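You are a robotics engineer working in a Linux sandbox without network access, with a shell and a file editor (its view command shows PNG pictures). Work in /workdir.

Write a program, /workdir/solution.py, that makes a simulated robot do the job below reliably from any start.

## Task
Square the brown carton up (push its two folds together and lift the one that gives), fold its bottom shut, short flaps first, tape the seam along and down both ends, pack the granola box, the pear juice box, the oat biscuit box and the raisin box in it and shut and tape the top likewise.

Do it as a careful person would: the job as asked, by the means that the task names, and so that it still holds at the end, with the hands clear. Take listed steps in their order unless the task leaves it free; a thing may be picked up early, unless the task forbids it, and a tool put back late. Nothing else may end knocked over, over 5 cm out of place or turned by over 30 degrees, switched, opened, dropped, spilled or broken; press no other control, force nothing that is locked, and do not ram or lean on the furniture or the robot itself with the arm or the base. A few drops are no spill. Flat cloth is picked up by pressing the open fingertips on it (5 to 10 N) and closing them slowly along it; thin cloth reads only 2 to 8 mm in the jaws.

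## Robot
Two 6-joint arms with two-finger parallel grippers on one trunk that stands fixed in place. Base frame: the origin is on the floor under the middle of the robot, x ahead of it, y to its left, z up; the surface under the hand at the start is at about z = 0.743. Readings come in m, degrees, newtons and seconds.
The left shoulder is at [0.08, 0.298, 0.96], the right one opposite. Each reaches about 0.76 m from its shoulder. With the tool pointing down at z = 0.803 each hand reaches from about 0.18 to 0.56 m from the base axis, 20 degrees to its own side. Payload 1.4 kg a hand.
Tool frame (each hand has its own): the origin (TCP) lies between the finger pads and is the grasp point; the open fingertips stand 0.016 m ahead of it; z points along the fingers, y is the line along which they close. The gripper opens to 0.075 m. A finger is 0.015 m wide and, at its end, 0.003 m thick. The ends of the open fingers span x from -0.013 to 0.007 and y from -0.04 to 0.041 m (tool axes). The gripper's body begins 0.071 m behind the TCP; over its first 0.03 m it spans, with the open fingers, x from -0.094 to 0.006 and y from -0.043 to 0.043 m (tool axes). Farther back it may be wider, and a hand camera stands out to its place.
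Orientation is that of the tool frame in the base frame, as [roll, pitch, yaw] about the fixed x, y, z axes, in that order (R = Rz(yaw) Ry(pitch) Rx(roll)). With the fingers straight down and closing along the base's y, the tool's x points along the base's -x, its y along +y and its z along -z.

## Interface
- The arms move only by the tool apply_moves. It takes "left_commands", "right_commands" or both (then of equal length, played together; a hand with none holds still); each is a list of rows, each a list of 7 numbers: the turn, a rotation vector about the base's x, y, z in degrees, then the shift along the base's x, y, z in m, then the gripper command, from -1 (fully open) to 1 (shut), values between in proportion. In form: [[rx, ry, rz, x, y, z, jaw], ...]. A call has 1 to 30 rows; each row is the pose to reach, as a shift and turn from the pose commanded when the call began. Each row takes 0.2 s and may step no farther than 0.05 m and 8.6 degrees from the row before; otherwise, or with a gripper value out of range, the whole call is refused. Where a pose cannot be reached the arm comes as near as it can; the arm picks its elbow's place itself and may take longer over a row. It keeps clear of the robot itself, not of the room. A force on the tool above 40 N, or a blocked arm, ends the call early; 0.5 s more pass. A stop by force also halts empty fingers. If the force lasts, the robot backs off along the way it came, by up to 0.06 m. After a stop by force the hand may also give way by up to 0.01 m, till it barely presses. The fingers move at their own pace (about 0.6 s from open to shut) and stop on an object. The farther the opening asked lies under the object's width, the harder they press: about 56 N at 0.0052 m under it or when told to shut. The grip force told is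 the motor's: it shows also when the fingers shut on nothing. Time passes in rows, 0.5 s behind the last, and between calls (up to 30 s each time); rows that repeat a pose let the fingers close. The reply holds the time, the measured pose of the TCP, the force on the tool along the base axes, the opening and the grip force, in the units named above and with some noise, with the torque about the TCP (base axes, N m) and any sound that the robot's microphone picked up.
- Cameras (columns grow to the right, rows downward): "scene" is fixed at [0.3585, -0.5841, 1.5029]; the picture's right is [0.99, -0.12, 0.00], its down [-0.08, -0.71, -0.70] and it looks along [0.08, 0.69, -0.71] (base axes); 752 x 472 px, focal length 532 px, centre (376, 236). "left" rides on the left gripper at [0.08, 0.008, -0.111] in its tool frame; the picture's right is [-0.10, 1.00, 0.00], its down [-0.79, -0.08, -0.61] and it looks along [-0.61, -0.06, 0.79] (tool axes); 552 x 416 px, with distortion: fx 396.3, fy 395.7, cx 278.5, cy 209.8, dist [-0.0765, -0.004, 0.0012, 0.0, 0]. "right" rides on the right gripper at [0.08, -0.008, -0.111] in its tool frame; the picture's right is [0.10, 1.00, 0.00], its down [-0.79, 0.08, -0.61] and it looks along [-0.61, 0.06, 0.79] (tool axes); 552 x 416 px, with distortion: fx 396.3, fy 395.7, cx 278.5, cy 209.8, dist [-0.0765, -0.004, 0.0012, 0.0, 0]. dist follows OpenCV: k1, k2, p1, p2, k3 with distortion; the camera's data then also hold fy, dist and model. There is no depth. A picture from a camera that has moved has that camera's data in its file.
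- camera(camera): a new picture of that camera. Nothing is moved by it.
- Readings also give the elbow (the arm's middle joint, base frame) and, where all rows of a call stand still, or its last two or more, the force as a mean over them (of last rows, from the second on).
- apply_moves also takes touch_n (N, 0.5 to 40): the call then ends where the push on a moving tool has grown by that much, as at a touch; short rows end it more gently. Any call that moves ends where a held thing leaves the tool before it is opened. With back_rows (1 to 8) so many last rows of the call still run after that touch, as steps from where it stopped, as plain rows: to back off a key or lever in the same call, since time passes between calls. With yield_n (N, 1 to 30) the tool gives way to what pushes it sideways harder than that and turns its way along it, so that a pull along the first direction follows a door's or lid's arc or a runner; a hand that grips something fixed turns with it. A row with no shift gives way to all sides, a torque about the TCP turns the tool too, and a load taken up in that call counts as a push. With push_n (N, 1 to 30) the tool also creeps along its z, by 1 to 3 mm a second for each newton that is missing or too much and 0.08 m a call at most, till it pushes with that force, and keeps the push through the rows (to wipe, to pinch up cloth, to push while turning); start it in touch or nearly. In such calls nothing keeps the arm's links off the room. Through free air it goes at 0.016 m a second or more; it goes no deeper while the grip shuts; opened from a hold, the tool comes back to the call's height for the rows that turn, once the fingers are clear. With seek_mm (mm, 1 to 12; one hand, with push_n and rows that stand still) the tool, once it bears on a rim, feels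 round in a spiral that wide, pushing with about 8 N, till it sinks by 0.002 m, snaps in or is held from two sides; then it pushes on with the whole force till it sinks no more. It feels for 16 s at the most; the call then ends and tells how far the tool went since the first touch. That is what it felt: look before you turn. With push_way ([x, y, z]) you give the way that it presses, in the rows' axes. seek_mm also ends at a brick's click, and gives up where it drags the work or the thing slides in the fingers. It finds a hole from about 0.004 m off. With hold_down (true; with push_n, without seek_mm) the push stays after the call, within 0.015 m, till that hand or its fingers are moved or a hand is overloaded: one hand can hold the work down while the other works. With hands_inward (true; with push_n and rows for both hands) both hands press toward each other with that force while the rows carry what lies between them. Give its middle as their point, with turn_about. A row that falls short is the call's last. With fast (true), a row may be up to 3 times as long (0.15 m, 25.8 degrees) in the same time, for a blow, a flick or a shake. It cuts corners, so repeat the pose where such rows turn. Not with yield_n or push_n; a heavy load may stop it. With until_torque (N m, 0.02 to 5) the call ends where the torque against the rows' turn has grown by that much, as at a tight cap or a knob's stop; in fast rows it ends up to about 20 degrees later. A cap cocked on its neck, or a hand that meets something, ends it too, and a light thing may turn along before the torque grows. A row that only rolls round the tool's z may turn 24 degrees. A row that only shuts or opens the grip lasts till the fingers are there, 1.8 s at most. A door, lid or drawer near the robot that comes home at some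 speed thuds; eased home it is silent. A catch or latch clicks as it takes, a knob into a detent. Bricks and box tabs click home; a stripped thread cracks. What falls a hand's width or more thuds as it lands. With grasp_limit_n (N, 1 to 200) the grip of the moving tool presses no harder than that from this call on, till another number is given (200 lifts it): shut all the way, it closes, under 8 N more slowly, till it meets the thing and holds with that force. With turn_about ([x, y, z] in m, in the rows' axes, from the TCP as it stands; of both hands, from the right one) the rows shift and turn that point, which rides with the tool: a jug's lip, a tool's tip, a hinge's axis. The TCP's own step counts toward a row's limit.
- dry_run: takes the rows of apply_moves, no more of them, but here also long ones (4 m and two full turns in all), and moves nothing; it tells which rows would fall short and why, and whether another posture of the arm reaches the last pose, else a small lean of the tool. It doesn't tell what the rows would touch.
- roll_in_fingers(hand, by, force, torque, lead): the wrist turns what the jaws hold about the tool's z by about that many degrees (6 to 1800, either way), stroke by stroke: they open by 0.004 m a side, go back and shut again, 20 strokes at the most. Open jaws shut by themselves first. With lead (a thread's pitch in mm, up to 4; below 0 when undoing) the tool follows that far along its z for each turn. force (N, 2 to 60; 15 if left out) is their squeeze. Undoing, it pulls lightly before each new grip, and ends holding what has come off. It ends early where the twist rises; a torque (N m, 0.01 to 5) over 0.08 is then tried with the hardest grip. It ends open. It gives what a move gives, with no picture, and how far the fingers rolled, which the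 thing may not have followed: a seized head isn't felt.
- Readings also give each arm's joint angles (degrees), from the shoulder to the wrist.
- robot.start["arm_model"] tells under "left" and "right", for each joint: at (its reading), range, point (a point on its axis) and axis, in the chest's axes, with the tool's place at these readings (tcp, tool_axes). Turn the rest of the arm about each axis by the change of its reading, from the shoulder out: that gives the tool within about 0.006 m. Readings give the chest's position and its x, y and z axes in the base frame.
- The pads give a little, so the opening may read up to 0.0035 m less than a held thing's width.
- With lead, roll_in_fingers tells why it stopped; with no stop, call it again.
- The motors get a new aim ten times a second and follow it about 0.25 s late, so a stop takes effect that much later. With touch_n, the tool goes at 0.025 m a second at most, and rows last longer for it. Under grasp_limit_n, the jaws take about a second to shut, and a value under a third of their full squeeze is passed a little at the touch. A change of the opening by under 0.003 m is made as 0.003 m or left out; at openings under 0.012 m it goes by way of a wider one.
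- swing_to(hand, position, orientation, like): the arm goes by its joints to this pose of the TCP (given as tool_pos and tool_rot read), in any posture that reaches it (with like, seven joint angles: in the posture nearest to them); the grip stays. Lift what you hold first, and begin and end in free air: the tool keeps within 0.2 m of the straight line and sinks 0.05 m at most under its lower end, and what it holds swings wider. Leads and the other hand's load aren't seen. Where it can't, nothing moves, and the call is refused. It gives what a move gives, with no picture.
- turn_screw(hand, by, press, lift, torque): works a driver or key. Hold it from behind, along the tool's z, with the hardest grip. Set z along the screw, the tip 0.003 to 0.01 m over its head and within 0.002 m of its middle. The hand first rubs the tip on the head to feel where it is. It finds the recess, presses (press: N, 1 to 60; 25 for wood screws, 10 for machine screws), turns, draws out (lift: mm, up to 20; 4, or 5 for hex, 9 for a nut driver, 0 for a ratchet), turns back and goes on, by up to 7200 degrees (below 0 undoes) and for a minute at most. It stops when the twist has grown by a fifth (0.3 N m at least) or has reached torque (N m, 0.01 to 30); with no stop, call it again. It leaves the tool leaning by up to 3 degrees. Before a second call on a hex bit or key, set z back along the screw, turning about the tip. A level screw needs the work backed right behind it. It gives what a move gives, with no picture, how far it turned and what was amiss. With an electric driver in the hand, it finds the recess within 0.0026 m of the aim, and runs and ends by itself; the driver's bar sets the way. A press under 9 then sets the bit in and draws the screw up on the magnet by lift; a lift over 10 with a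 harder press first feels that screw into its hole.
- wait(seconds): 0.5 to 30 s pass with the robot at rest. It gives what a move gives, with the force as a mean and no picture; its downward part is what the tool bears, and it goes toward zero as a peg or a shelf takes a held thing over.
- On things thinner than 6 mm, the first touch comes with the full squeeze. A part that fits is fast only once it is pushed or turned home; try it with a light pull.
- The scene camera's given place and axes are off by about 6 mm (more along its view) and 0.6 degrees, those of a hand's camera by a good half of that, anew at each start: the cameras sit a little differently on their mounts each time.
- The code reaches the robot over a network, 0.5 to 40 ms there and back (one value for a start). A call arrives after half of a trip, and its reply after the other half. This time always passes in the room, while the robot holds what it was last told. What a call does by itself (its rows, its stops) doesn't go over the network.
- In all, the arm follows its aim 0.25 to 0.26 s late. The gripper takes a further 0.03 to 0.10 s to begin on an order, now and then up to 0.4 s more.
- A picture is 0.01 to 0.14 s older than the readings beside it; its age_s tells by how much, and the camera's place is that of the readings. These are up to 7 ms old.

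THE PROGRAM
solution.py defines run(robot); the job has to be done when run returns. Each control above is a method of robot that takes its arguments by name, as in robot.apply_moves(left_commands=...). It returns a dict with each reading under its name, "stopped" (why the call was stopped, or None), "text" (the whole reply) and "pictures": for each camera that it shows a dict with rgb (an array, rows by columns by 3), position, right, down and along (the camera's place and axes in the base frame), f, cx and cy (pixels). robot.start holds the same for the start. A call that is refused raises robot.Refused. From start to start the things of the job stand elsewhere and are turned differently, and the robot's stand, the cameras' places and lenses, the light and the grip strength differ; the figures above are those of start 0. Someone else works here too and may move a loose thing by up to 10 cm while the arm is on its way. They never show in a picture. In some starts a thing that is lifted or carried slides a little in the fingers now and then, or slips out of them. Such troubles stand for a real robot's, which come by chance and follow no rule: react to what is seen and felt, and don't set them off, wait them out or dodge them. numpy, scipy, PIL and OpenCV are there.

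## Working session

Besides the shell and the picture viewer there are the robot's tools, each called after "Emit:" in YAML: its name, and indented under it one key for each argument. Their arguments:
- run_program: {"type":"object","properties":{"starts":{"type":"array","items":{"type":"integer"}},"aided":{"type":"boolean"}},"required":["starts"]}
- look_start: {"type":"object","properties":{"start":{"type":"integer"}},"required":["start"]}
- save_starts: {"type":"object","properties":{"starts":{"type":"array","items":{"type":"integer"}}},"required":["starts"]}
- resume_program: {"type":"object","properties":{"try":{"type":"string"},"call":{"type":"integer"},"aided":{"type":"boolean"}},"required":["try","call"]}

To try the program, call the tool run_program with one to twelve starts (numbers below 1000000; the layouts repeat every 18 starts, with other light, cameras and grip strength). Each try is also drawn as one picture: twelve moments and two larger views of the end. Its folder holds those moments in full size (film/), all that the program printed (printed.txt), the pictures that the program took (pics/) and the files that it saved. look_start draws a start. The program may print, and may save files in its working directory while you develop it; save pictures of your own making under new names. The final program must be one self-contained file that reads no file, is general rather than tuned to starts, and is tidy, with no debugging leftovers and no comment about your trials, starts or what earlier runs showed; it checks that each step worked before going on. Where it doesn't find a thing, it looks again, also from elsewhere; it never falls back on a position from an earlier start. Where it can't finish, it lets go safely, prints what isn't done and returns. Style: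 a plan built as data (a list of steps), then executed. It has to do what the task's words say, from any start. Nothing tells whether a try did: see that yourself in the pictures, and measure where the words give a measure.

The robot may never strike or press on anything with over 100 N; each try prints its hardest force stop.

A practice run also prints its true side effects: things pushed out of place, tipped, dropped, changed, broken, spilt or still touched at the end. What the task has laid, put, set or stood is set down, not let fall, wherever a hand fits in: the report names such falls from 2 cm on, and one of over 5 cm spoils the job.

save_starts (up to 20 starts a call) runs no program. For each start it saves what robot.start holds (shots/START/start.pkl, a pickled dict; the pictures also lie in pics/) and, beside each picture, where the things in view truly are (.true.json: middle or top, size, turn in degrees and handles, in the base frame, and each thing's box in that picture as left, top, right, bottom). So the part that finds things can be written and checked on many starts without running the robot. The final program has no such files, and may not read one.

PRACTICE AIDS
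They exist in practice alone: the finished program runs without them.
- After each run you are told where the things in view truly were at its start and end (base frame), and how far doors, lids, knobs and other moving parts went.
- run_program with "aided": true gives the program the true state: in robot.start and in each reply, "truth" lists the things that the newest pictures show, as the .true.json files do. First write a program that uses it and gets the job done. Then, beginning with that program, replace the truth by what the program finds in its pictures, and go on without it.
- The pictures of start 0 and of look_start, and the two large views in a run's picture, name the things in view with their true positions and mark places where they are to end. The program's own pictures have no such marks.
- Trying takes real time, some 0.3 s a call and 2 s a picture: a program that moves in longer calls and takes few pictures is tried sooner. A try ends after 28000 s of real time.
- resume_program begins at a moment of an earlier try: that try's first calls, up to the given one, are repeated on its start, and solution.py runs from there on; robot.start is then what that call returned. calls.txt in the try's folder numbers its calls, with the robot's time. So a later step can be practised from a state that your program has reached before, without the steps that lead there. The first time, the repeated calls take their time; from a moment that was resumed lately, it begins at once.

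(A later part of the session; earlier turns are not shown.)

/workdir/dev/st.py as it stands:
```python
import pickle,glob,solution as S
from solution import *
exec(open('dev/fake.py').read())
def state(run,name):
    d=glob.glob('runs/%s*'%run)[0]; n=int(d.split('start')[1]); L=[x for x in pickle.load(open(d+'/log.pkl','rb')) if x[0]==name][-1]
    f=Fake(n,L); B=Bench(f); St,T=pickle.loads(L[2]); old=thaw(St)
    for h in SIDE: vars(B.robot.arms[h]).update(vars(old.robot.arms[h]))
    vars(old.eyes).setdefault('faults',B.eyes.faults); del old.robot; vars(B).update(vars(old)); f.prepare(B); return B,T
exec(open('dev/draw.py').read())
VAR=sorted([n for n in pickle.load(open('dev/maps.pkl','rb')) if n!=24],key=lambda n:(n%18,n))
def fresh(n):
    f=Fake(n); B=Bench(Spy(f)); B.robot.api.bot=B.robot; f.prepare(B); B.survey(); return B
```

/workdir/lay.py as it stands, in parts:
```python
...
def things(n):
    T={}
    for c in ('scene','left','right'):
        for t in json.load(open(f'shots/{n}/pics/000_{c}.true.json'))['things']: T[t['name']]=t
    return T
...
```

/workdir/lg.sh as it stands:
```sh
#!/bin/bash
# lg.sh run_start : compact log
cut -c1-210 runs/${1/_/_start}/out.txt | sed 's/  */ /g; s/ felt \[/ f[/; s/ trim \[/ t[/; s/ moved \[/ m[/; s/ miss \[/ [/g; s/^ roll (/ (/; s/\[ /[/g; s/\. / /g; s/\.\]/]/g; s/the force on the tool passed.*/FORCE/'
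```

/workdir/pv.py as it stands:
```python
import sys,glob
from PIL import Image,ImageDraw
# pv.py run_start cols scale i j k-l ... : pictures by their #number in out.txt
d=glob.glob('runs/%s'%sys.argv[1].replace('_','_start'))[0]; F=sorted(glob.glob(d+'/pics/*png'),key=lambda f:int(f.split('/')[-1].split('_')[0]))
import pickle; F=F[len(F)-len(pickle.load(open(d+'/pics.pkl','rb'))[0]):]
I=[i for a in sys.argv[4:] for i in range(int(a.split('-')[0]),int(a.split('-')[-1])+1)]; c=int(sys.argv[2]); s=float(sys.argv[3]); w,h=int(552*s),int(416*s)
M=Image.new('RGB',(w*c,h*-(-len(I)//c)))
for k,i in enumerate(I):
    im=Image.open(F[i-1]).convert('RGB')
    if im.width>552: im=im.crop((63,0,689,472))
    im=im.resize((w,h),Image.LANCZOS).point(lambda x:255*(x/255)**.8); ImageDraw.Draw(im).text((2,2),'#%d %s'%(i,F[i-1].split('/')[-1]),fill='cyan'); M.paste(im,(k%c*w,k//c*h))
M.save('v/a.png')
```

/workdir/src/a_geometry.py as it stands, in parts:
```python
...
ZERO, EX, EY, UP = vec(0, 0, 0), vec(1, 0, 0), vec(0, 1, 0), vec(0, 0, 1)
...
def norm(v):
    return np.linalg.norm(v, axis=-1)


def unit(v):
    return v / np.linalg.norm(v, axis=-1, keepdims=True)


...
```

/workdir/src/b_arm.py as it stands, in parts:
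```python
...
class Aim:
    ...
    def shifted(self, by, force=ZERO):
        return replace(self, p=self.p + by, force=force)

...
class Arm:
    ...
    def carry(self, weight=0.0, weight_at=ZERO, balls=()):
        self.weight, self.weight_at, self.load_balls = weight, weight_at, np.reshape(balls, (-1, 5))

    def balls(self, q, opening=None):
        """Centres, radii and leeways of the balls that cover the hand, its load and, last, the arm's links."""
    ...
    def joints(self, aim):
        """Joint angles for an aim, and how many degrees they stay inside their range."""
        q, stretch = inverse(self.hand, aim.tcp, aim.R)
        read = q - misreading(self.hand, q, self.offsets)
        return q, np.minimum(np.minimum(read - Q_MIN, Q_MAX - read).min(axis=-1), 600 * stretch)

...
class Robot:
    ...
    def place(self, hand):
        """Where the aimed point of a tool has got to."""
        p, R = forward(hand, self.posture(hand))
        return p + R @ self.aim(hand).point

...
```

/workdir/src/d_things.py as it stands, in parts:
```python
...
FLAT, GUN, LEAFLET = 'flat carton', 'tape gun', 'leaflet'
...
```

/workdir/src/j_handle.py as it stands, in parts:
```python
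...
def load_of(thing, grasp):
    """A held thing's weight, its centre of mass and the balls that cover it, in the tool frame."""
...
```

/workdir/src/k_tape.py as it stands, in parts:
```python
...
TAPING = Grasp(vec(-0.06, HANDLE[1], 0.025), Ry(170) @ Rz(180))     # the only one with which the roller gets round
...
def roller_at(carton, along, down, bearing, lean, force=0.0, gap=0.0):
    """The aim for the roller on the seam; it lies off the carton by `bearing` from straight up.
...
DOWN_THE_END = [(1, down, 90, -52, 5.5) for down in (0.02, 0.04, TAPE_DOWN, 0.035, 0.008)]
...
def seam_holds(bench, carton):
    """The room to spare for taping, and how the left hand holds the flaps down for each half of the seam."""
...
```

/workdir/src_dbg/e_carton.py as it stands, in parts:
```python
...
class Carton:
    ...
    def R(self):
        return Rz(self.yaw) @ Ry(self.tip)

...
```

```bash
cd /workdir && ./lg.sh 135_215 | awk '/mark pack4/{p=1} p{print} /mark fail6/{exit}' | cut -c1-190; sed -n 95,240p src/k_tape.py
```

```text
== mark pack4 1016.4 cpu 101
 > choose_station (0.31 -0.03 -38) -> (0.31 -0.03 -38) spare 0.021 
 > pinch_flap left at [-10 122 120] z [0.34 0 -0.94] x [-0.94 -0 -0.34]
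 see#160 t=1040 [0.312 -0.035] yaw -38 skew 0 n3 f0 l25 r2 sup 0.54/132 | err [1 -0 -1] 0 wall 89.7 bb=90 fb=90 lb=90 lt=25 rb=90
 > choose_station (0.31 -0.04 -38) -> (0.31 -0.04 -38) spare 0.021 
 > pinch_flap left at [-10 -122 120] z [0.34 0 -0.94] x [-0.94 -0 -0.34]
 see#163 t=1067 [0.313 -0.033] yaw -39 skew 0 n4 f-0 l25 r25 sup 0.59/131 | err [0 0 -1] 0 wall 89.7 bb=90 fb=90 lb=90 lt=25 rb=90 rt=24
 > choose_station (0.31 -0.03 -39) -> (0.43 -0.06 0) spare 0.018 
 > plan_shift (0.31 -0.03 -39) -> (0.43 -0.06 0)
 !! 1075.9 apply_moves ["right hand out of reach, approached as far as the arm can: row 29 (row 29: the arm would meet the robot's body; short by 0.013 m and 2.0 degrees)", 'stopped in row 3
fold the short top flaps: the arms have stopped: stopped in row 30 (right hand): FORCE
== mark fail2 1077.3 cpu 104
 see#166 t=1091 [0.326 -0.012] yaw -39 skew 0 n4 f0 l24 r25 sup 0.59/123 | err [-0 0 -1] 0 wall 89.7 bb=90 fb=90 lb=90 lt=25 rb=90 rt=24
== mark rec2 1090.9 cpu 107
 > choose_station (0.33 -0.01 -39) -> (0.43 -0.06 0) spare 0.018 
 > plan_shift (0.33 -0.01 -39) -> (0.43 -0.06 0)
 see#169 t=1120 [0.422 -0.06 ] yaw 2 skew 0 n2 f1 l25 r24 sup 0.59/119 | err [-0 0 -1] 0 wall 89.7 bb=90 fb=90 lb=90 lt=25 rb=90 rt=24
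 see#172 t=1148 [0.422 -0.06 ] yaw 1 skew 0 n34 f1 l86 r88 sup 0.61/115 | err [-0 2 -1] 0 wall 89.7 bt=32 fb=90 lt=85 rb=90 rt=86
== mark shorts2 1148.1 cpu 112
 > choose_station (0.42 -0.06 1) -> (0.43 -0.07 46) spare 0.018 
 > plan_shift (0.42 -0.06 1) -> (0.43 -0.07 46)
 see#175 t=1172 [0.43 -0.068] yaw 45 skew 0 n34 f-0 l82 r87 sup 0.66/119 | err [2 1 -1] 0 wall 89.7 bt=32 lt=85 rb=90 rt=86
 see#178 t=1199 [0.43 -0.07] yaw 46 skew 0 n50 f0 l85 r89 sup 0.69/118 | err [3 0 -1] 0 wall 89.7 bt=49 lt=87 rb=90 rt=87
 > choose_station (0.43 -0.07 46) -> (0.43 -0.07 46) spare 0.024 
 > pinch_flap left at [87 -15 123] z [-0 -0.5 -0.87] x [-0 0.87 -0.5 ]
 see#181 t=1222 [0.429 -0.071] yaw 45 skew 0 n50 f24 l85 r89 sup 0.70/115 | err [3 1 -1] 0 wall 89.7 bt=49 ft=24 lt=87 rb=90 rt=87
 see#184 t=1256 [0.428 -0.073] yaw 45 skew 0 n53 f51 l87 r90 sup 0.68/101 | err [2 -0 -1] 0 wall 89.7 bt=52 ft=50 lt=88 rb=90 rt=88
== mark longs2 1256.0 cpu 118
 > choose_station (0.43 -0.07 45) -> (0.43 -0.07 45) spare 0.018 
 > pick_up tape gun (0.32 -0.50 70) off -0.060 dip 80
 spot True tape -0,6,0 | z -7
 spot True tape -0,6,1 | z -7
 see#191 t=1292 [0.425 -0.071] yaw 45 skew 0 n90 f90 l90 r90 sup 0.67/59 | err [-0 2 -1] 0 wall 89.7 bt=90 ft=90 lt=90 rt=90
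 sight [-6 0 -0]
 (-1, 0.059, -90, 32, 5) True [-3 2 0] f[0 1 0] t[2 0 0] FL [-2 3 28] rip
 !! 1300.1 apply_moves ['heard: snap, rip']
 (-1, 0.03, -90, 32, 5) True [0 1 -4] f[0 2 0] t[2 0 2] FL [-3 4 28] snap, rip
 (-1, 0.011, -90, 32, 4) True [1 0 -1] f[0 2 0] t[1 0 3] FL [-1 4 28] 
 (-0.9, 0, 0, 30, 0, 0.008) True [2 1 0] f[0 2 0] t[0 -1 0] FL [-2 3 28] 
 (-0.9, 0, 0, 30, 3) True [-1 -4 -4] f[0 2 0] t[1 2 0] FL [-1 4 27] rip
 (-0.88, 0, 0, 28, 7) True [2 -6 -5] f[0 2 -3] t[-1 5 0] FL [-1 3 27] 
 (-0.7, 0, 0, 16, 7) True [3 0 -3] f[0 2 -5] t[-2 5 0] FL [-3 2 27] rip
 (-0.45, 0, 0, 3, 7) True [0 0 -1] f[0 2 -5] t[-2 5 0] FL [-2 3 27] rip
 (-0.2, 0, 0, 0, 7) True [1 -2 0] f[0 2 -5] t[-2 6 0] FL [-3 4 27] rip
 (0.15, 0, 0, 0, 7) True [1 -1 0] f[0 0 -6] t[-3 7 0] FL [-2 1 20] rip rip
 (0.42, 0, 0, -9, 7) True [-1 6 0] f[0 0 -5] t[-3 4 0] FL [-1 1 20] rip
 (0.64, 0, 0, -26, 7) True [-2 2 1] f[0 0 -5] t[-1 2 0] FL [-1 2 20] rip
 (1, 0.02, 90, -52, 5.5) True [-10 -14 0] f[0 -9 -5] t[5 0 0] FL [-1 1 19] rip
 (1, 0.04, 90, -52, 5.5) True [0 -6 5] f[0 -12 -5] t[5 0 -3] FL [0 -0 19] rip
 !! 1332.7 apply_moves ['heard: snap, rip']
 (1, 0.059, 90, -52, 5.5) True [4 -2 4] f[0 -14 -5] t[3 0 -5] FL [-1 -1 18] snap, rip
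 !! 1334.3 apply_moves ['heard: snap, rip']
 (1, 0.035, 90, -52, 5.5) True [1 -2 -8] f[0 -15 -5] t[2 0 0] FL [-2 1 18] snap, rip
 (1, 0.008, 90, -52, 5.5) True [-2 -2 -8] f[0 -16 -5] t[3 0 5] FL [-2 1 18] rip
 !! 1338.7 apply_moves ['left hand out of reach, approached as far as the arm can: row 1 (row 1: the arm would meet the other arm; short by 0.011 m and 1.0 degrees)']
 !! 1339.8 apply_moves ['left hand out of reach, approached as far as the arm can: row 3 (row 3: the arm would meet the other arm; short by 0.021 m and 3.0 degrees)']
 !! 1340.6 apply_moves ['left hand out of reach, approached as far as the arm can: row 1 (row 1: the arm would meet the other arm; short by 0.027 m and 1.0 degrees)']
 !! 1341.3 apply_moves ['left hand out of reach, approached as far as the arm can: row 1 (row 1: the arm would meet the other arm; short by 0.028 m and 2.0 degrees)']
 !! 1342.0 apply_moves ['left hand out of reach, approached as far as the arm can: row 1 (row 1: the arm would meet the other arm; short by 0.029 m and 2.0 degrees)']
 !! 1342.8 apply_moves ['left hand out of reach, approached as far as the arm can: row 1 (row 1: the arm would meet the other arm; short by 0.029 m and 2.0 degrees)']
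 !! 1343.5 apply_moves ['left hand out of reach, approached as far as the arm can: row 1 (row 1: the arm would meet the other arm; short by 0.027 m and 2.0 degrees)']
tape the top: the arms have stopped: they do not get on
== mark fail3 1344.3 cpu 121
 > put_down (0.32 -0.49 71)
 !! 1360.3 apply_moves ['heard: snap']
 see#194 t=1374 [0.428 -0.072] yaw 46 skew 3 n102 f78 l89 r87 sup 0.62/75 | err [0 -0 -1] 0 wall 89.7 bt=90 ft=90 lt=90 rt=90
== mark rec3 1373.7 cpu 122
 > choose_station (0.43 -0.07 46) -> (0.43 -0.07 46) spare 0.018 
 > pick_up tape gun (0.32 -0.49 71) off -0.060 dip 80
 spot True tape -1,7,0 | z -7
 spot True tape -1,6,0 | z -7
 !! 1404.6 apply_moves ['stopped in row 9 (left hand): FORCE
tape the top: the arms have stopped: stopped in row 9 (left hand): FORCE
== mark fail4 1406.1 cpu 125
 > put_down (0.32 -0.49 70)
 see#201 t=1433 [0.44 -0.082] yaw 48 skew 2 n102 f77 l89 r87 sup 0.61/103 | err [0 1 -1] 0 wall 89.7 bt=90 ft=90 lt=90 rt=90
== mark rec4 1432.6 cpu 126
 > choose_station (0.44 -0.08 48) -> (0.43 -0.07 46) spare 0.018 
 > plan_shift (0.44 -0.08 48) -> (0.43 -0.07 46)
 see#204 t=1452 [0.426 -0.068] yaw 45 skew 2 n102 f77 l92 r86 sup 0.55/92 | err [-0 1 -1] 0 wall 89.7 bt=90 ft=90 lt=90 rt=90
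 > pick_up tape gun (0.32 -0.49 70) off -0.060 dip 80
 spot True tape -0,7,1 | z -7
 spot True tape -1,7,1 | z -7
 see#211 t=1488 [0.425 -0.068] yaw 44 skew 2 n90 f90 l90 r90 sup 0.57/54 | err [-1 1 -1] -1 wall 89.7 bt=90 ft=90 lt=90
tape the top: the tape gun sits askew in the jaws
== mark fail5 1488.2 cpu 130
 > put_down (0.32 -0.49 71)
 see#214 t=1511 [0.441 -0.083] yaw 45 skew 2 n102 f78 l89 r88 sup 0.62/102 | err [0 1 -1] 0 wall 89.7 bt=90 ft=90 lt=90 rt=90
== mark rec5 1511.4 cpu 131
 > choose_station (0.44 -0.08 45) -> (0.43 -0.07 46) spare 0.018 
 > plan_shift (0.44 -0.08 45) -> (0.43 -0.07 46)
 see#217 t=1530 [0.428 -0.063] yaw 45 skew 2 n102 f78 l91 r87 sup 0.54/90 | err [-0 2 -1] 0 wall 89.7 bt=90 ft=90 lt=90 rt=90
 > pick_up tape gun (0.32 -0.49 71) off -0.060 dip 80
 spot True tape -1,8,1 | z -7
 spot True tape -2,7,1 | z -7
 see#224 t=1567 [0.428 -0.063] yaw 45 skew 1 n90 f90 l90 r90 sup 0.57/58 | err [-1 2 -1] -0 wall 89.7 bt=90 ft=90 lt=90
tape the top: the tape gun sits askew in the jaws
== mark fail6 1567.1 cpu 135
                UP_THE_END[::2] + FIRST_HALF[1::2]),
               ((0.07, 0.05), (-150, 25, -70), combinations(range(-15, 61, 15), (0, 10, 20, -7), (0, 35, 70)), 0.0,
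                SECOND_HALF[::2] + OFF_THE_TOP[2::2] + DOWN_THE_END[2:3])]
    shut, holds, least = around + carton.shut().blocks(), [], 1.0
    for spot, posture, changes, opening, marks in choices:
        robot.arms['left'].opening = opening
        aims = Aim(carton.at(*spot, HEIGHT / 2 + CARD), carton.R @ slant(*(vec(*changes) + posture).T))
        way = [roller_at(carton, *mark) for mark in marks]
        spare = robot.comfort('left', [(aims, shut)] + [(aims, [], robot.arms['right'].joints(aim)[0]) for aim in way])
        best = np.argmax(np.minimum(spare, ENOUGH) - norm(vec(*changes)) / 10000)
        least = min(least, spare[best], robot.comfort('right', [(aim, around) for aim in way])[0])
        holds.append(aims[best])
    return least, holds


def room_to_tape(bench, carton):
    return seam_holds(bench, carton)[0]


def room_round_gun(bench, guns):
    """How far the gun would stay from all other things and from the table's edge at each of many poses."""
    parts = np.array([guns.place + turned(Rz(guns.yaw), part) for part in (HANDLE - 0.02 * EX, ROLL, ROLLER)])
    others = bench.surroundings(GUN)[1:] + [bench.carton.footprint()]
    return np.minimum(distance_to(others, parts) - 0.06, bench.from_edge(parts) - 0.01).min(axis=0)


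def gun_in_reach(bench):
    return ease_of(bench, 'right', bench.things[GUN], CARRYING).max() > 0.004


def draw_gun_near(bench):
    """While the gun's handle is out of reach, slide it nearer with fingertips on its roll, as far as that can be done."""
    for _ in range(5):
        if gun_in_reach(bench):
            return
        gun, shifts = bench.things[GUN], 0.07 * direction(np.arange(0, 360, 15))
        guns = replace(gun, place=gun.place + shifts)
        ease = np.max([ease_of(bench, 'right', guns, grasp) for grasp in CARRYING], axis=0)
        for shift in shifts[np.argsort(-np.minimum(ease, room_round_gun(bench, guns)))][:8]:
            merit, aim = drag_aim(bench, 'right', gun, shift)
            if merit:
                drag(bench, replace(gun, place=gun.place + shift), 'right', aim, 8)
                break


def move_gun(bench, guns, merit):
    """Carry the gun to the best of many poses, among those that one grasp can bring it to."""
    draw_gun_near(bench)
    if not gun_in_reach(bench):
        raise Cramped('the tape gun is out of reach')
    spare = np.array([np.minimum(now, ease_of(bench, 'right', guns, grasp) if now > 0 else np.zeros(len(merit)))
                      for now, grasp in zip(ease_of(bench, 'right', bench.things[GUN], CARRYING), CARRYING)])
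    score = np.where(spare > 0.003, merit + np.minimum(spare, 0.014) - np.abs(GUN_LEAN - 10)[:, None] / 20000, -np.inf)
    grasp, best = np.unravel_index(np.argmax(score), score.shape)
    if score.max() == -np.inf:
        raise Cramped('there is no place for the tape gun')
    pick_up(bench, 'right', GUN, CARRYING[grasp])
    put_down(bench, 'right', CARRYING[grasp], Thing(GUN, guns.place[best], guns.yaw[best]))


def lay_gun_ready(bench):
    """Lay the gun where the right hand can take it for taping, out of the carton's way."""
    if ease_of(bench, 'right', bench.things[GUN], TAPING)[0] < 0.002:
        x, y, yaw = combinations(np.arange(0.15, 0.63, 0.025), np.arange(-0.7, -0.14, 0.025), range(-10, 141, 10))
        guns = Thing(GUN, vec(x, y, bench.z), yaw)
        spare = np.minimum(ease_of(bench, 'right', guns, TAPING), room_round_gun(bench, guns))
        move_gun(bench, guns, np.where(spare > 0.003, np.minimum(spare, 0.014) - 0.02 * np.hypot(x - 0.4, y + 0.52), -np.inf))


def put_gun_back(bench):
    """Lay the gun where it was found, or as near to that as the arm reaches."""
    gun, home = bench.things[GUN], bench.gun_home
    if norm(gun.place - home.place) > 0.02 or abs(wrap(gun.yaw - home.yaw)) > 12:
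        x, y, turn = combinations(np.arange(-10, 11) / 100, np.arange(-10, 11) / 100, range(-20, 21, 10))
        move_gun(bench, Thing(GUN, home.place + vec(x, y, 0), wrap(home.yaw + turn)), -2 * np.hypot(x, y) - np.abs(turn) / 500)


def tape_contrast(carton, views, marks):
    """How much more orange or shiny than the card beside them places on the seam look; -1 where no view shows them."""
    along, down, bearing = np.transpose(marks)
    normals = turned(carton.R, vec(0, sin(bearing), cos(bearing)))
    points = carton.at(vec(-0.04, -0.008, 0.008, 0.04)[:, None], along * (LENGTH + CARD) / 2, (HEIGHT + CARD) / 2 - down)
    contrast = np.full(len(marks), -1.0)
    for view in views:
        tones = sample(view.tones, view.project(points))
        shine, red, yellow = tones.T @ vec(-0.5, 0.5, 0.5, -0.5)
        on_card = view.shows(points).all(axis=0) & (np.ptp(tones[..., 0], axis=0) < 0.8)
        seen = on_card & (np.sum(unit(view.place - points[1]) * normals, axis=-1) > 0.3)
        contrast = np.maximum(contrast, np.where(seen, red + yellow + 1.7 * np.maximum(shine, 0), -1))
    return contrast


def check_tape(bench):
    """Look for bare places along the seam and down its left end."""
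    centre = bench.carton.centre
    bench.robot.travel(bench.obstacles(), 0.0, left=bench.lookout('left', centre), right=bench.lookout('right', centre + 0.12 * UP))
    views, _ = bench.glance((0.01, 4, 0.5, 0.1), [bench.carton, bench.carton.sprung()])
    marks = [(along, 0, 0) for along in np.linspace(-0.9, 0.9, 19)] + [(1, down, 90) for down in (0.015, 0.027, 0.04)]
    contrast = tape_contrast(bench.carton, views, marks)
    if np.any(contrast[contrast > -1] < 0.07):
        raise Failed('the seam is not taped all the way')


def tape_seam(bench):
    """Run the gun up the right end, along the seam and down the left end, while the left hand holds the flaps down.

    The hands' cameras do not see the right end, so there the tape has to be heard coming off the roll.
    """
    bring_carton(bench, TAPING_PLACE, room_to_tape)
    lay_gun_ready(bench)
    robot, carton = bench.robot, bench.carton
    both, edge = seam_holds(bench, carton)[1]
    pick_up(bench, 'right', GUN, TAPING)
    roller = Roller(bench)
    robot.travel(bench.obstacles(GUN), pace=0.8, right=roller.at(*BEFORE_THE_END))
    robot.travel(bench.obstacles(GUN), FULL_OPENING, left=both.shifted(0.08 * UP))
    press = np.interp(norm((both.p - ARM_BASE['left']) * LEVEL), (0.35, 0.5), (14, 21))      # near its base an arm adds to it
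    robot.move(step=0.01, left=[both.shifted(0.025 * UP, -press / 2 * UP), both.shifted(ZERO, -press * UP)])
    bench.carton = carton.shut()
    roller.sight()
    robot.move(step=0.02, turn=5, right=[roller.at(*BEFORE_THE_END), roller.at(*UP_THE_END[0][:4], gap=0.03)])
    robot.settle('right')
    robot.heard = ''
    roller.run(UP_THE_END[:2])
    if robot.heard.rfind('rip') <= robot.heard.rfind('snap'):
        raise Failed('the tape does not take')
    robot.heard = ''
    roller.run(UP_THE_END[2:])
    roller.go(*ONTO_THE_TOP)
    roller.run(FIRST_HALF)
    robot.move(left=both.shifted(0.04 * UP))
    robot.travel(bench.obstacles(GUN), 0.0, left=edge.shifted(0.035 * UP))
    robot.move(step=0.01, left=[edge.shifted(0.004 * UP), edge.shifted(ZERO, -15 * UP)])
    roller.felt = roller.felt * UP
    roller.run(SECOND_HALF)
    roller.go(*OFF_THE_TOP)
    roller.run(DOWN_THE_END[:1])
    torn = 'snap' in robot.heard
    roller.run(DOWN_THE_END[1:])
    robot.move(step=0.012, right=roller.at(*DOWN_THE_END[-1][:4], gap=0.035))
    robot.move(left=edge.shifted(0.04 * UP))
    robot.travel(bench.obstacles(GUN), FULL_OPENING, left=bench.lookout('left', carton.centre, 45))
    put_down(bench, 'right', TAPING, bench.things[GUN])
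    check_tape(bench)
    if torn:
        raise Failed('the tape has torn on the way')
```

```bash
cd /workdir && sed -n 185,402p src/b_arm.py
```

```text
            self.drag = np.clip(self.drag + 6 * (q - self.q), -friction(q), friction(q))
            self.aim, self.q = aim, q
            lean = lean_for(self.hand, q, aim.force, aim.point) + lean_for(self.hand, q, self.weight * UP, self.weight_at)
            lead = (ahead - q) * (0, 0, 0, 0.6, 0.6, 0.6)
            target = np.clip(motors + self.drag + self.trim + lean + lead, Q_MIN + 1, Q_MAX - 1)
            result.append(Aim(*forward(self.hand, target), point=ZERO))
        return result


class Robot:
    """Moves both arms along lines, with forces, and round obstacles."""

    def __init__(self, api):
        self.api = api
        self.reply = api.start
        self.heard = ''
        self.daring = 0.0                          # how much of the usual room to spare is done without
        self.berth = 0.0                           # how much more room the trunk is given once it has been in the way
        self.random = np.random.default_rng(0)
        self.arms = {hand: Arm(hand) for hand in SIDE}
        for hand, arm in self.arms.items():
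            arm.start_from(*self.reading(hand))

    def reading(self, hand):
        R = Rotation.from_euler('xyz', self.reply[hand + '_tool_rot'], degrees=True).as_matrix()
        return vec(*self.reply[hand + '_tool_pos']), R

    def posture(self, hand):
        """The joint angles that an arm has got to."""
        return really(hand, inverse(hand, *self.reading(hand))[0], self.arms[hand].offsets)

    def place(self, hand):
        """Where the aimed point of a tool has got to."""
        p, R = forward(hand, self.posture(hand))
        return p + R @ self.aim(hand).point

    def aim(self, hand):
        return self.arms[hand].aim

    def opening(self, hand):
        return self.reply[hand + '_opening']

    def picture(self, camera):
        return self.api.camera(camera=camera)['pictures'][camera]

    def play(self, paths, rest=1, **options):
        """Follow one aim a row with each hand in paths."""
        count = max(map(len, paths.values())) + rest
        paths = {hand: path + path[-1:] * (count - len(path)) for hand, path in paths.items()}
        joints = {hand: [self.arms[hand].solve(aim) for aim in path] for hand, path in paths.items()}
        ahead = {hand: self.arms[hand].commands(paths[hand], joints[hand]) for hand in paths}
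        for _ in range(count + 2):
            marks, rows = {hand: [self.arms[hand].command] + ahead[hand] for hand in paths}, {hand: [] for hand in paths}
            for i in range(max(map(len, ahead.values()))):
                parts = max(m[i].rows_to(m[i + 1], 0.048, 8.4) for m in marks.values())
                for hand, m in marks.items():
                    rows[hand] += [m[i].toward(m[i + 1], (k + 1) / parts) for k in range(parts)]
            played = self.send({hand: rows[hand][:30] for hand in paths}, options)
            ahead = {hand: rows[hand][played:] for hand in paths}
            if not any(ahead.values()):
                return
        self.halt('they do not get on')

    def send(self, rows, options):
        """One call to the robot; gives how many rows were played.

        It does no harm where a call ends because a row falls a little short or a flap slips from between the jaws.
        """
        call = {}
        for hand, poses in rows.items():
            origin, jaw = self.arms[hand].command, 1 - 2 * self.arms[hand].opening / FULL_OPENING
            call[hand + '_commands'] = [np.r_[to_rotvec(pose.R @ origin.R.T), pose.p - origin.p, jaw].tolist() for pose in poses]
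        self.reply = self.api.apply_moves(**call, **options)
        text, stopped = self.reply['text'], self.reply['stopped']
        self.heard += ''.join(line for line in text.splitlines() if 'heard' in line)
        slipped = re.search(r'row (\d+) \((\w+) hand\): the held thing left', stopped or '')
        short = re.search(r'out of reach.*?row (\d+).*?short by ([\d.]+) m', text)
        if stopped and (not slipped or self.arms[slipped[2]].weight) or short and float(short[2]) > 0.035:
            self.halt(stopped or 'a pose is out of reach')
        played = int((slipped or short)[1]) if slipped or short else max(map(len, rows.values()))
        for hand, arm in self.arms.items():
            if slipped or f'{hand} hand out of reach' in text:
                arm.command = Aim(*self.stay(hand), point=ZERO)
            elif hand in rows:
                arm.command = rows[hand][played - 1]
        return played

    def halt(self, why):
        self.berth += 0.006 * ("robot's body" in self.reply['text'])
        for hand, arm in self.arms.items():
            arm.start_from(*self.stay(hand))
        raise Failed(f'the arms have stopped: {why}')

    def stay(self, hand):
        """Make a hand's measured pose the commanded one, and give it."""
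        pose = self.reading(hand)
        with contextlib.suppress(self.api.Refused):
            self.reply = self.api.swing_to(hand=hand, position=self.reply[hand + '_tool_pos'],
                                           orientation=self.reply[hand + '_tool_rot'])
        return pose

    def move(self, step=0.035, turn=7.0, rest=1, touch=None, **routes):
        """Go on straight lines through one aim or a list of aims per hand; the hands keep in step."""
        routes = {hand: [self.aim(hand)] + (r if isinstance(r, list) else [r]) for hand, r in routes.items()}
        legs = max(map(len, routes.values()))
        routes = {hand: r + r[-1:] * (legs - len(r)) for hand, r in routes.items()}
        paths = {hand: [] for hand in routes}
        for i in range(legs - 1):
            count = max(r[i].rows_to(r[i + 1], step, turn) for r in routes.values())
            for hand, r in routes.items():
                paths[hand] += [r[i].toward(r[i + 1], (k + 1) / count) for k in range(count)]
        self.play(paths, rest, **{'touch_n': touch} if touch else {})

    def follow(self, stages, **pace):
        """Move through a list of stages, each with one aim per hand."""
        self.move(**pace, **{hand: [stage[hand] for stage in stages] for hand in stages[0]})

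    def grip(self, limit=200, **openings):
        for hand, opening in openings.items():
            self.arms[hand].opening = opening
        self.play({hand: [self.aim(hand)] for hand in openings}, rest=3, grasp_limit_n=limit)

    def wait(self, seconds):
        self.reply = self.api.wait(seconds=seconds)

    def stiffen(self, *hands, gain=0.6):
        """From now on, make up for part of what the joints miss of their aim."""
        for hand in hands:
            arm, most = self.arms[hand], vec(2, 2, 2, 6, 6, 3)
            miss = arm.q - self.posture(hand)
            arm.trim = np.clip(arm.trim + gain * miss * (miss * arm.drag > 0), -most, most)
            arm.drag = np.clip(arm.drag + 4 * miss, -friction(arm.q), friction(arm.q))

    def relax(self, *hands):
        for hand in hands:
            self.arms[hand].trim = np.zeros(6)

    def settle(self, *hands):
        """Bring tools that hang in free air right to their aims."""
        self.stiffen(*hands, gain=0.9)
        self.play({hand: [self.aim(hand)] for hand in hands})

    def apart(self, left, right):
        """The least distance between the arms, for joint angles of both."""
        (a, a_radii, _), (b, b_radii, _) = self.arms['left'].balls(left), self.arms['right'].balls(right)
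        return np.min(norm(a[..., None, :] - b[..., None, :, :]) - b_radii - a_radii[:, None], axis=(-1, -2))

    def room(self, hand, q, obstacles, other=None, opening=None, touching=False):
        """An arm's least distance from the obstacles, the robot's body and the other arm at angles `other`."""
        centres, radii, leeway = self.arms[hand].balls(q, opening)
        foot = Block(ARM_BASE[hand] - 0.03 * UP, np.eye(3), vec(0.13, 0.13, 0.16))
        misread = 0.65 * np.maximum(truing(self.arms[hand].offsets) * EX, 0)
        body = [Block(part.centre + misread, part.R, part.size + 2 * self.berth) for part in (TRUNK, MAST)]
        gaps = [block.distance(centres) - radii + leeway * (touching and block.touchable) for block in [*body, *obstacles]]
        gap = np.minimum(np.min(gaps, axis=(0, -1)), (foot.distance(centres) - radii)[..., :-6].min(axis=-1))
        return gap if other is None else np.minimum(gap, self.apart(**{hand: q, OTHER[hand]: other}) - 0.01)

    def comfort(self, hand, stages, opening=None):
        """How much room and reach candidates have to spare; a stage is (aims, obstacles[, the other arm's angles])."""
        solved = [self.arms[hand].joints(stage[0]) for stage in stages]
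        spare = np.atleast_1d(0.002 * np.min(np.broadcast_arrays(*[slack for _, slack in solved]), axis=0))
        for (q, _), (_, *around) in zip(solved, stages):
            fit = spare > -self.daring
            q = np.broadcast_to(q, (len(spare), 6))[fit]
            spare[fit] = np.minimum(spare[fit], self.room(hand, q, *around, opening=opening, touching=True))
        return spare + self.daring

    def route(self, hand, goal, obstacles, other, clearance=0.025):
        """Joint angles that lead to the goal with room to spare, by way of up to two corners."""
        start = self.arms[hand].q
        at_start, at_goal = self.room(hand, np.array([start, goal]), obstacles, other) - 0.003

        def clear(a, b):
            q = np.linspace(a, b, int(norm((b - a) * SWEEP) / 0.015) + 2)
            needed = np.minimum(at_start + 0.1 * norm((q - start) * SWEEP), at_goal + 0.1 * norm((q - goal) * SWEEP))
            return np.all(self.room(hand, q, obstacles, other) >= np.minimum(needed, clearance))

        if clear(start, goal):
            return [start, goal]
        scatter = self.random.normal(0, (0.6, 0.6, 0.7, 1, 1, 1), (1200, 6)) * np.linspace(8, 70, 1200)[:, None]
        corners = np.clip(start + (goal - start) * self.random.uniform(size=(1200, 1)) + scatter,
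                          Q_MIN + (50, 30, 18, 4, 4, 4), Q_MAX - (80, 20, 14, 4, 4, 4))
        from_start, from_goal = [], [goal]
        for q in corners[self.room(hand, corners, obstacles, other) > clearance]:
            if clear(start, q):
                from_start.append(q)
                for corner in from_goal[:8]:
                    if clear(q, corner):
                        return [start, q, corner, goal]
            elif clear(q, goal):
                from_goal.append(q)
                for corner in from_start[:8]:
                    if clear(corner, q):
                        return [start, corner, q, goal]
        if clearance < np.clip(min(at_start, at_goal), 0, 0.01):
            raise Failed(f'the {hand} arm finds no free way')
        return self.route(hand, goal, obstacles, other, clearance - 0.01)

    def travel(self, obstacles, opening=None, pace=1.0, **goals):
        """Go to aims through free air: both hands at once where they stay apart, else one after the other."""
        ends, ways = {hand: arm.q for hand, arm in self.arms.items()}, {}
        solved = {hand: self.arms[hand].solve(goal) for hand, goal in goals.items()}
        for hand in sorted(goals, key=lambda hand: self.apart(**{**ends, hand: solved[hand]}) < 0.02):
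            arm = self.arms[hand]
            final = arm.opening if opening is None else opening
            arm.opening, ends[hand] = max(arm.opening, final), solved[hand]
            corners = self.route(hand, ends[hand], obstacles, ends[OTHER[hand]])
            arm.opening = final
            counts = np.ceil(np.max(np.abs(np.diff(corners, axis=0)) / (5, 6, 7, 7, 7, 8), axis=1) / pace).astype(int)
            ways[hand] = np.vstack([np.linspace(a, b, n, endpoint=False) for a, b, n in zip(corners, corners[1:], counts)]
                                   + [ends[hand]])
        self.relax(*goals)
        rows = np.arange(max(map(len, ways.values())))
        at_once = len(ways) < 2 or self.apart(**{h: q[np.minimum(rows, len(q) - 1)] for h, q in ways.items()}).min() > 0.04
        paths = {hand: [self.arms[hand].aim_at(q) for q in way[1:-1]] + [goals[hand]] for hand, way in ways.items()}
        for group in [paths] if at_once else [{hand: path} for hand, path in paths.items()]:
            self.play(group)
```

```bash
cd /workdir && sed -n 1,95p src/k_tape.py; grep -n "133[3-9]\.\|140[0-6]\." runs/135_start215/calls.txt | cut -c1-200 | head -20
```

```text
# ---------------------------------------------------------------- taping

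GUN_LEAN, GUN_ROLL = vec(10, 0, -12, 22, 34, 10, -10, -25), vec(0, 0, 0, 0, 0, 180, 180, 180)
CARRYING = Grasp(vec(np.where(GUN_ROLL, -0.065, -0.08), HANDLE[1], 0.025), Ry(180 - GUN_LEAN) @ Rz(GUN_ROLL))
TAPING = Grasp(vec(-0.06, HANDLE[1], 0.025), Ry(170) @ Rz(180))     # the only one with which the roller gets round
HANGING = np.array([[0, 0, -1], [0, -1, 0], [-1, 0, 0]])            # the gun's axes over a seam that runs along y
TAPE_WIDTH = 0.048
TAPE_DOWN = 0.059                                                   # how far the roller goes down each end


def roller_at(carton, along, down, bearing, lean, force=0.0, gap=0.0):
    """The aim for the roller on the seam; it lies off the carton by `bearing` from straight up.

    At the left end the hand dips, which keeps its camera above the robot's body.
    """
    normal = carton.R @ vec(0, sin(bearing), cos(bearing))
    spot = carton.at(0, along * (LENGTH + CARD) / 2, (HEIGHT + CARD) / 2 - down) + (ROLLER_RADIUS + gap) * normal
    R = carton.R @ Ry(11 * (bearing > 0)) @ Rx(lean) @ HANGING @ TAPING.R
    return Aim(spot, R, -force * normal, TAPING.in_tool(ROLLER))


# The roller's way as (along, down, bearing, lean, force, gap). It eases off round the edges, where it would shoot ahead.
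BEFORE_THE_END, IN_SIGHT = (-1, -0.04, -90, 28, 0, 0.04), (-0.5, 0, 0, 5, 0, 0.035)
UP_THE_END = [(-1, TAPE_DOWN, -90, 32, 5), (-1, 0.03, -90, 32, 5), (-1, 0.011, -90, 32, 4)]
ONTO_THE_TOP = [(-1, 0.003, -90, 32, 1), (-1, -0.008, -90, 32, 0)]
FIRST_HALF = [(-0.9, 0, 0, 30, 0, 0.008), (-0.9, 0, 0, 30, 3), (-0.88, 0, 0, 28, 7),
              (-0.7, 0, 0, 16, 7), (-0.45, 0, 0, 3, 7), (-0.2, 0, 0, 0, 7)]
SECOND_HALF = [(0.15, 0, 0, 0, 7), (0.42, 0, 0, -9, 7), (0.64, 0, 0, -26, 7)]
OFF_THE_TOP = [(0.8, 0, 0, -35, 7), (0.92, 0, 0, -42, 5), (0.96, 0, 0, -47, 0),
               (1, -0.004, 90, -52, 0, 0.012), (1, 0.02, 90, -52, 0, 0.014)]
DOWN_THE_END = [(1, down, 90, -52, 5.5) for down in (0.02, 0.04, TAPE_DOWN, 0.035, 0.008)]


class Roller:
    """Runs the roller along the carton: it gives way across the surface and keeps to its line along it."""

    def __init__(self, bench):
        self.bench, self.point, self.felt, self.trim = bench, TAPING.in_tool(ROLLER), ZERO, ZERO

    def at(self, *mark, **how):
        return replace(roller_at(self.bench.carton, *mark, **how), point=self.point)

    def sight(self):
        """Find where the roller really hangs, by the orange tape on it; the left camera looks along the seam."""
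        robot = self.bench.robot
        robot.move(step=0.015, turn=5, right=self.at(*IN_SIGHT))
        robot.settle('right')
        view = self.bench.glance((0.004, 1.5, 0.5, 0.1))[0][0]
        x, z = np.meshgrid(np.arange(-40, 41) * 0.002, np.arange(-25, 26) * 0.002)
        offsets = turned(self.bench.carton.R, vec(x, 0, z))
        orange = sample(view.tones, view.project(robot.place('right') + offsets))[..., 1:].sum(axis=-1) > 0.85
        orange &= z > -IN_SIGHT[-1]
        band = (np.abs(x) < TAPE_WIDTH / 2) & (np.abs(z) < ROLLER_RADIUS)
        beside = (np.abs(x) < TAPE_WIDTH / 2 + 0.01) & (np.abs(z + 0.005) < ROLLER_RADIUS + 0.005) & ~band
        match = cv2.filter2D(np.float32(orange), -1, np.float32(band) - beside) / band.sum()
        offset = offsets.reshape(-1, 3)[match.argmax()]
        if match.max() < 0.5 or norm(offset) > 0.04:
            raise Failed('the tape gun sits askew in the jaws')
        self.point = self.point + offset @ robot.aim('right').R

    def go(self, *marks):
        aims = [self.at(*mark) for mark in marks]
        self.bench.robot.move(step=0.007, turn=5, right=[aim.shifted(self.felt + self.trim, aim.force) for aim in aims])

    def reaches(self, mark):
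        """Go to a mark, and learn from where the roller gets to."""
        aim, normal = self.at(*mark), self.bench.carton.R @ Rx(-mark[2]) @ UP
        self.go(mark)
        miss = self.bench.robot.place('right') - aim.p - self.felt
        across = (miss @ normal) * normal
        if norm(miss - across) > 0.016 or norm(across) > 0.03:
            self.trim = ZERO
            return False
        if norm(aim.force) > 4.5:
            self.felt = np.clip(self.felt + 0.6 * across, -0.02, 0.02)
        self.trim = self.trim - 0.6 * miss
        self.trim = self.trim - (self.trim @ normal) * normal
        return norm(across) < 0.016

    def run(self, marks):
        """Where the roller catches or slips, it is brought to the mark without pressure and pressed on again."""
        for mark in marks:
            if not any(self.reaches(aim) and aim is mark for aim in (mark, mark, (*mark[:4], 0, 0.018), mark, mark)):
                raise Failed('the roller has left its line')


def seam_holds(bench, carton):
    """The room to spare for taping, and how the left hand holds the flaps down for each half of the seam."""
    robot, around = bench.imagined().robot, bench.surroundings(GUN)
    robot.arms['right'].carry(*load_of(bench.things[GUN], TAPING))
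    robot.arms['right'].opening = 0.0
    choices = [((0, 0.075), (-90, 55, 0), combinations((0, -15, 15, 30), (0, 10, -7), (0,)), FULL_OPENING,
                UP_THE_END[::2] + FIRST_HALF[1::2]),
681:681 1334.3 s apply_moves
682:682 1336.0 s apply_moves
683:683 1338.0 s apply_moves
684:684 1338.7 s apply_moves
685:685 1339.8 s apply_moves
715:715 1402.3 s apply_moves
716:716 1404.6 s apply_moves
717:717 1405.3 s swing_to
718:718 1406.1 s swing_to
```

```bash
cd /workdir && python3 pv.py 135_215 3 0.9 189 209 222 191 211 208
```

```text
(no output)
```

View /workdir/v/a.png

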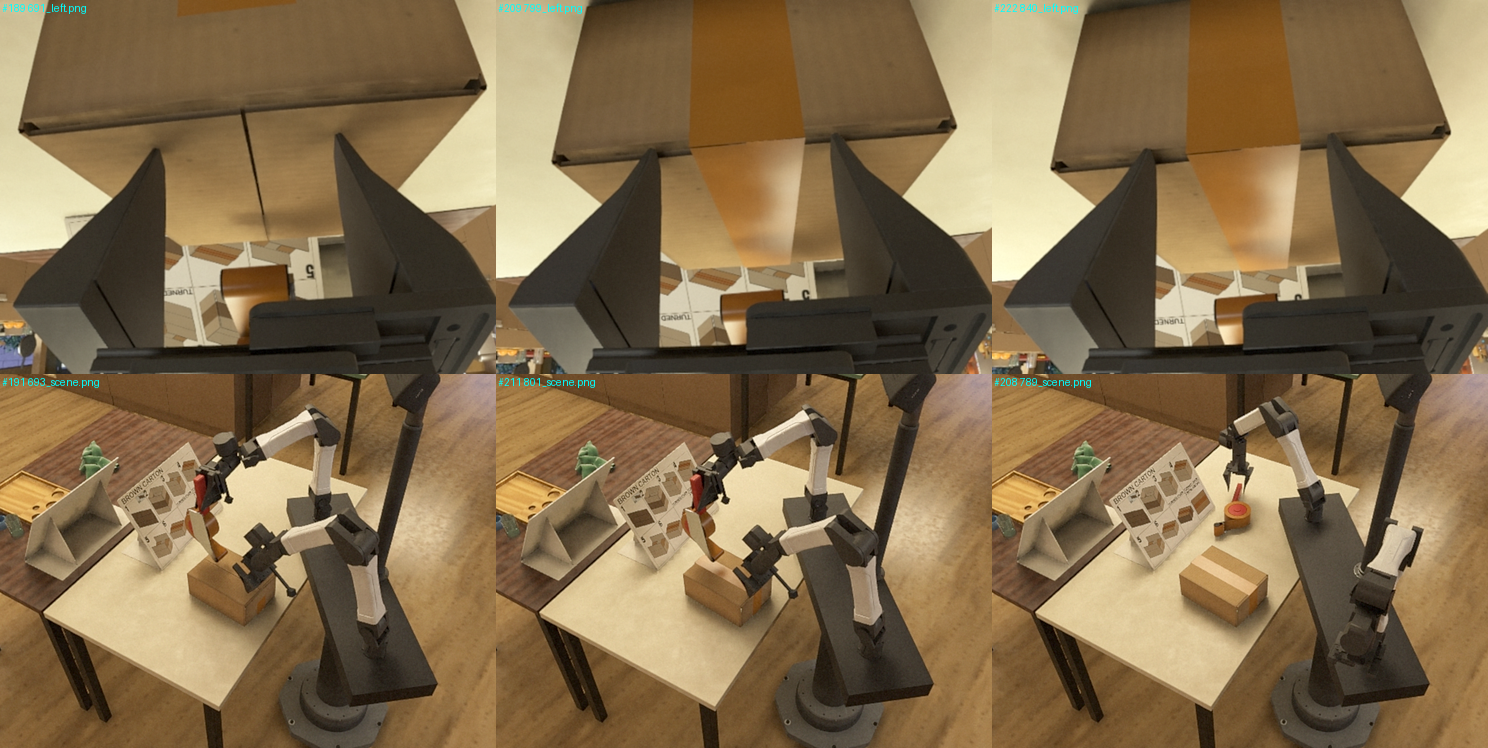

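```bash
cd /workdir && for k in "other arm" "robot's body" "leant on" "force on the tool" "can't take that pose"; do echo "== $k"; grep -c "$k" runs/1{09,19,22,34,35}_*/out.txt | grep -v ":0" | sed 's/runs.//; s/.out.txt//; s/start//' | tr '\n' ' '; echo; done; cat > dev/t.py <<'E'
exec(open('dev/st.py').read())
for run in ('135_start215','122_start218','122_start220'):
    B=state(run,'longs2'); R=B.robot; c=B.carton
    least,(both,edge)=seam_holds(B,c)
    R.arms['right'].carry(*load_of(B.things[GUN],TAPING)); R.arms['left'].opening=0; R.arms['right'].opening=0
    print(run,c.place.round(3),round(c.yaw),least.round(3),edge.R[:,2].round(2),edge.R[:,0].round(2),[a.offsets.round(1) for a in R.arms.values()])
    for mark in (DOWN_THE_END[2],DOWN_THE_END[-1],(*DOWN_THE_END[-1][:4],0,.035)):
        r=R.arms['right'].joints(roller_at(c,*mark))[0]
        o=[]
        for up in (0,.02,.04):
            l=R.arms['left'].joints(edge.shifted(up*UP))[0]
            (a,ar,_),(b,br,_)=R.arms['left'].balls(l),R.arms['right'].balls(r)
            D=norm(a[:,None]-b[None])-br-ar[:,None]; i,j=np.unravel_index(D.argmin(),D.shape); o.append('%.3f (%d/%d,%d/%d) %s'%(D.min(),i,len(a),j,len(b),unit(a[i]-b[j]).round(1)))
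        print('  ',o)
E
python3 -c "exec(open('dev/t.py').read())"; sed -n 8,40p src/b_arm.py; grep -n "def balls" -A16 src/b_arm.py
```

```text
== other arm
122_226:1 134_2050:3 135_215:7 
== robot's body
109_53:6 119_11:3 119_209:96 119_215:1 119_217:11 119_7:1 122_11:93 122_209:4 122_226:7 134_24:7 135_1000:11 135_2011:12 135_215:1 135_24:14 135_3073:46 135_7:1 
== leant on
122_11:2 134_209:2 135_2011:1 
== force on the tool
109_37:2 109_44:2 109_53:10 119_209:4 122_222:2 122_226:2 134_209:2 134_24:2 135_1000:2 135_215:4 135_3073:2 
== can't take that pose
109_37:1 109_50:1 109_51:1 119_212:1 119_217:1 119_7:1 119_89:1 122_212:1 135_7:1 
WRIST_TO_TCP = vec(0.044, 0, 0.1665)
Q_MIN, Q_MAX = vec(-148, -88, 20, -88, -88, -118), vec(173, 118, 175, 88, 88, 118)
SWEEP = vec(8, 7, 6, 4, 3, 2) / 1000               # about how far the hand goes per degree of a joint
TRUED = vec(0, 32, 124, 24, 0, 0)                  # the posture in which the TCP lies where it is read
SAG = vec(0, 0.7, 0.4, 0, 0, 0)                    # how far the arm's weight takes the joints past their readings
STIFFNESS = vec(80, 80, 80, 10, 10, 10)            # N m per radian
FULL_OPENING = 0.075
TIP = vec(-0.003, 0, 0.016)                        # between the fingertips, in the tool frame
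CAMERA = vec(0.08, 0, -0.111)
TRUNK = Block(vec(0.045, 0, 0.766), np.eye(3), vec(0.232, 0.866, 0.222))
MAST = Block(vec(-0.028, 0, 1.2), np.eye(3), vec(0.065, 0.06, 0.8))


def joint_places(hand, q):
    """Shoulder, elbow, both wrist joints and the tool's axes for joint angles q."""
    azimuth, lift, bend, flex, yaw, roll = np.moveaxis(q, -1, 0)
    pitch = lift + bend + flex
    pitches = vec(90, lift, lift + bend - FOREARM_BEND, pitch)[..., None]
    links = (sin(pitches) * direction(azimuth)[..., None, :] + cos(pitches) * UP)
    places = ARM_BASE[hand] + np.cumsum(links * [[0.02], [UPPER_ARM], [FOREARM], [WRIST]], axis=-2)
    return *np.moveaxis(places, -2, 0), Rz(azimuth) @ Ry(pitch) @ Rx(yaw) @ Rz(roll)


def forward(hand, q):
    *_, knuckle, R = joint_places(hand, q)
    return knuckle + R @ WRIST_TO_TCP, R


def inverse(hand, p, R):
    """Joint angles for a tool pose, and by how much the arm could stretch farther."""
    c = p - R @ WRIST_TO_TCP - ARM_BASE[hand]
    azimuth = heading(c)
    M = Rz(-azimuth) @ R
145:    def balls(self, q, opening=None):
146-        """Centres, radii and leeways of the balls that cover the hand, its load and, last, the arm's links."""
147-        tool = np.vstack([hand_balls(self.opening if opening is None else opening), self.load_balls])
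148-        shoulder, elbow, wrist, knuckle, R = joint_places(self.hand, q)
149-        motor = knuckle - 0.068 * (R @ Rz(-q[..., 5]))[..., 0]
150-        links = [motor, knuckle, *(wrist + (elbow - wrist) * k for k in (0, 0.25, 0.5, 0.75, 1)),
151-                 *(elbow + (shoulder - elbow) * k for k in (0.3, 0.6))]
152-        on_tool = knuckle[..., None, :] + (tool[:, :3] + WRIST_TO_TCP) @ np.swapaxes(R, -1, -2)
153-        return (np.concatenate([on_tool, np.stack(links, axis=-2)], axis=-2),
154-                np.r_[tool[:, 3], 0.04, 0.04, 0.045, 0.04, 0.04, 0.052, 0.07, 0.045, 0.045], np.r_[tool[:, 4], np.zeros(9)])
155-
156-    def joints(self, aim):
157-        """Joint angles for an aim, and how many degrees they stay inside their range."""
158-        q, stretch = inverse(self.hand, aim.tcp, aim.R)
159-        read = q - misreading(self.hand, q, self.offsets)
160-        return q, np.minimum(np.minimum(read - Q_MIN, Q_MAX - read).min(axis=-1), 600 * stretch)
161-Traceback (most recent call last):
  File "<string>", line 1, in <module>
    exec(open('dev/t.py').read())
    ~~~~^^^^^^^^^^^^^^^^^^^^^^^^^
  File "<string>", line 3, in <module>
AttributeError: 'tuple' object has no attribute 'robot'
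```

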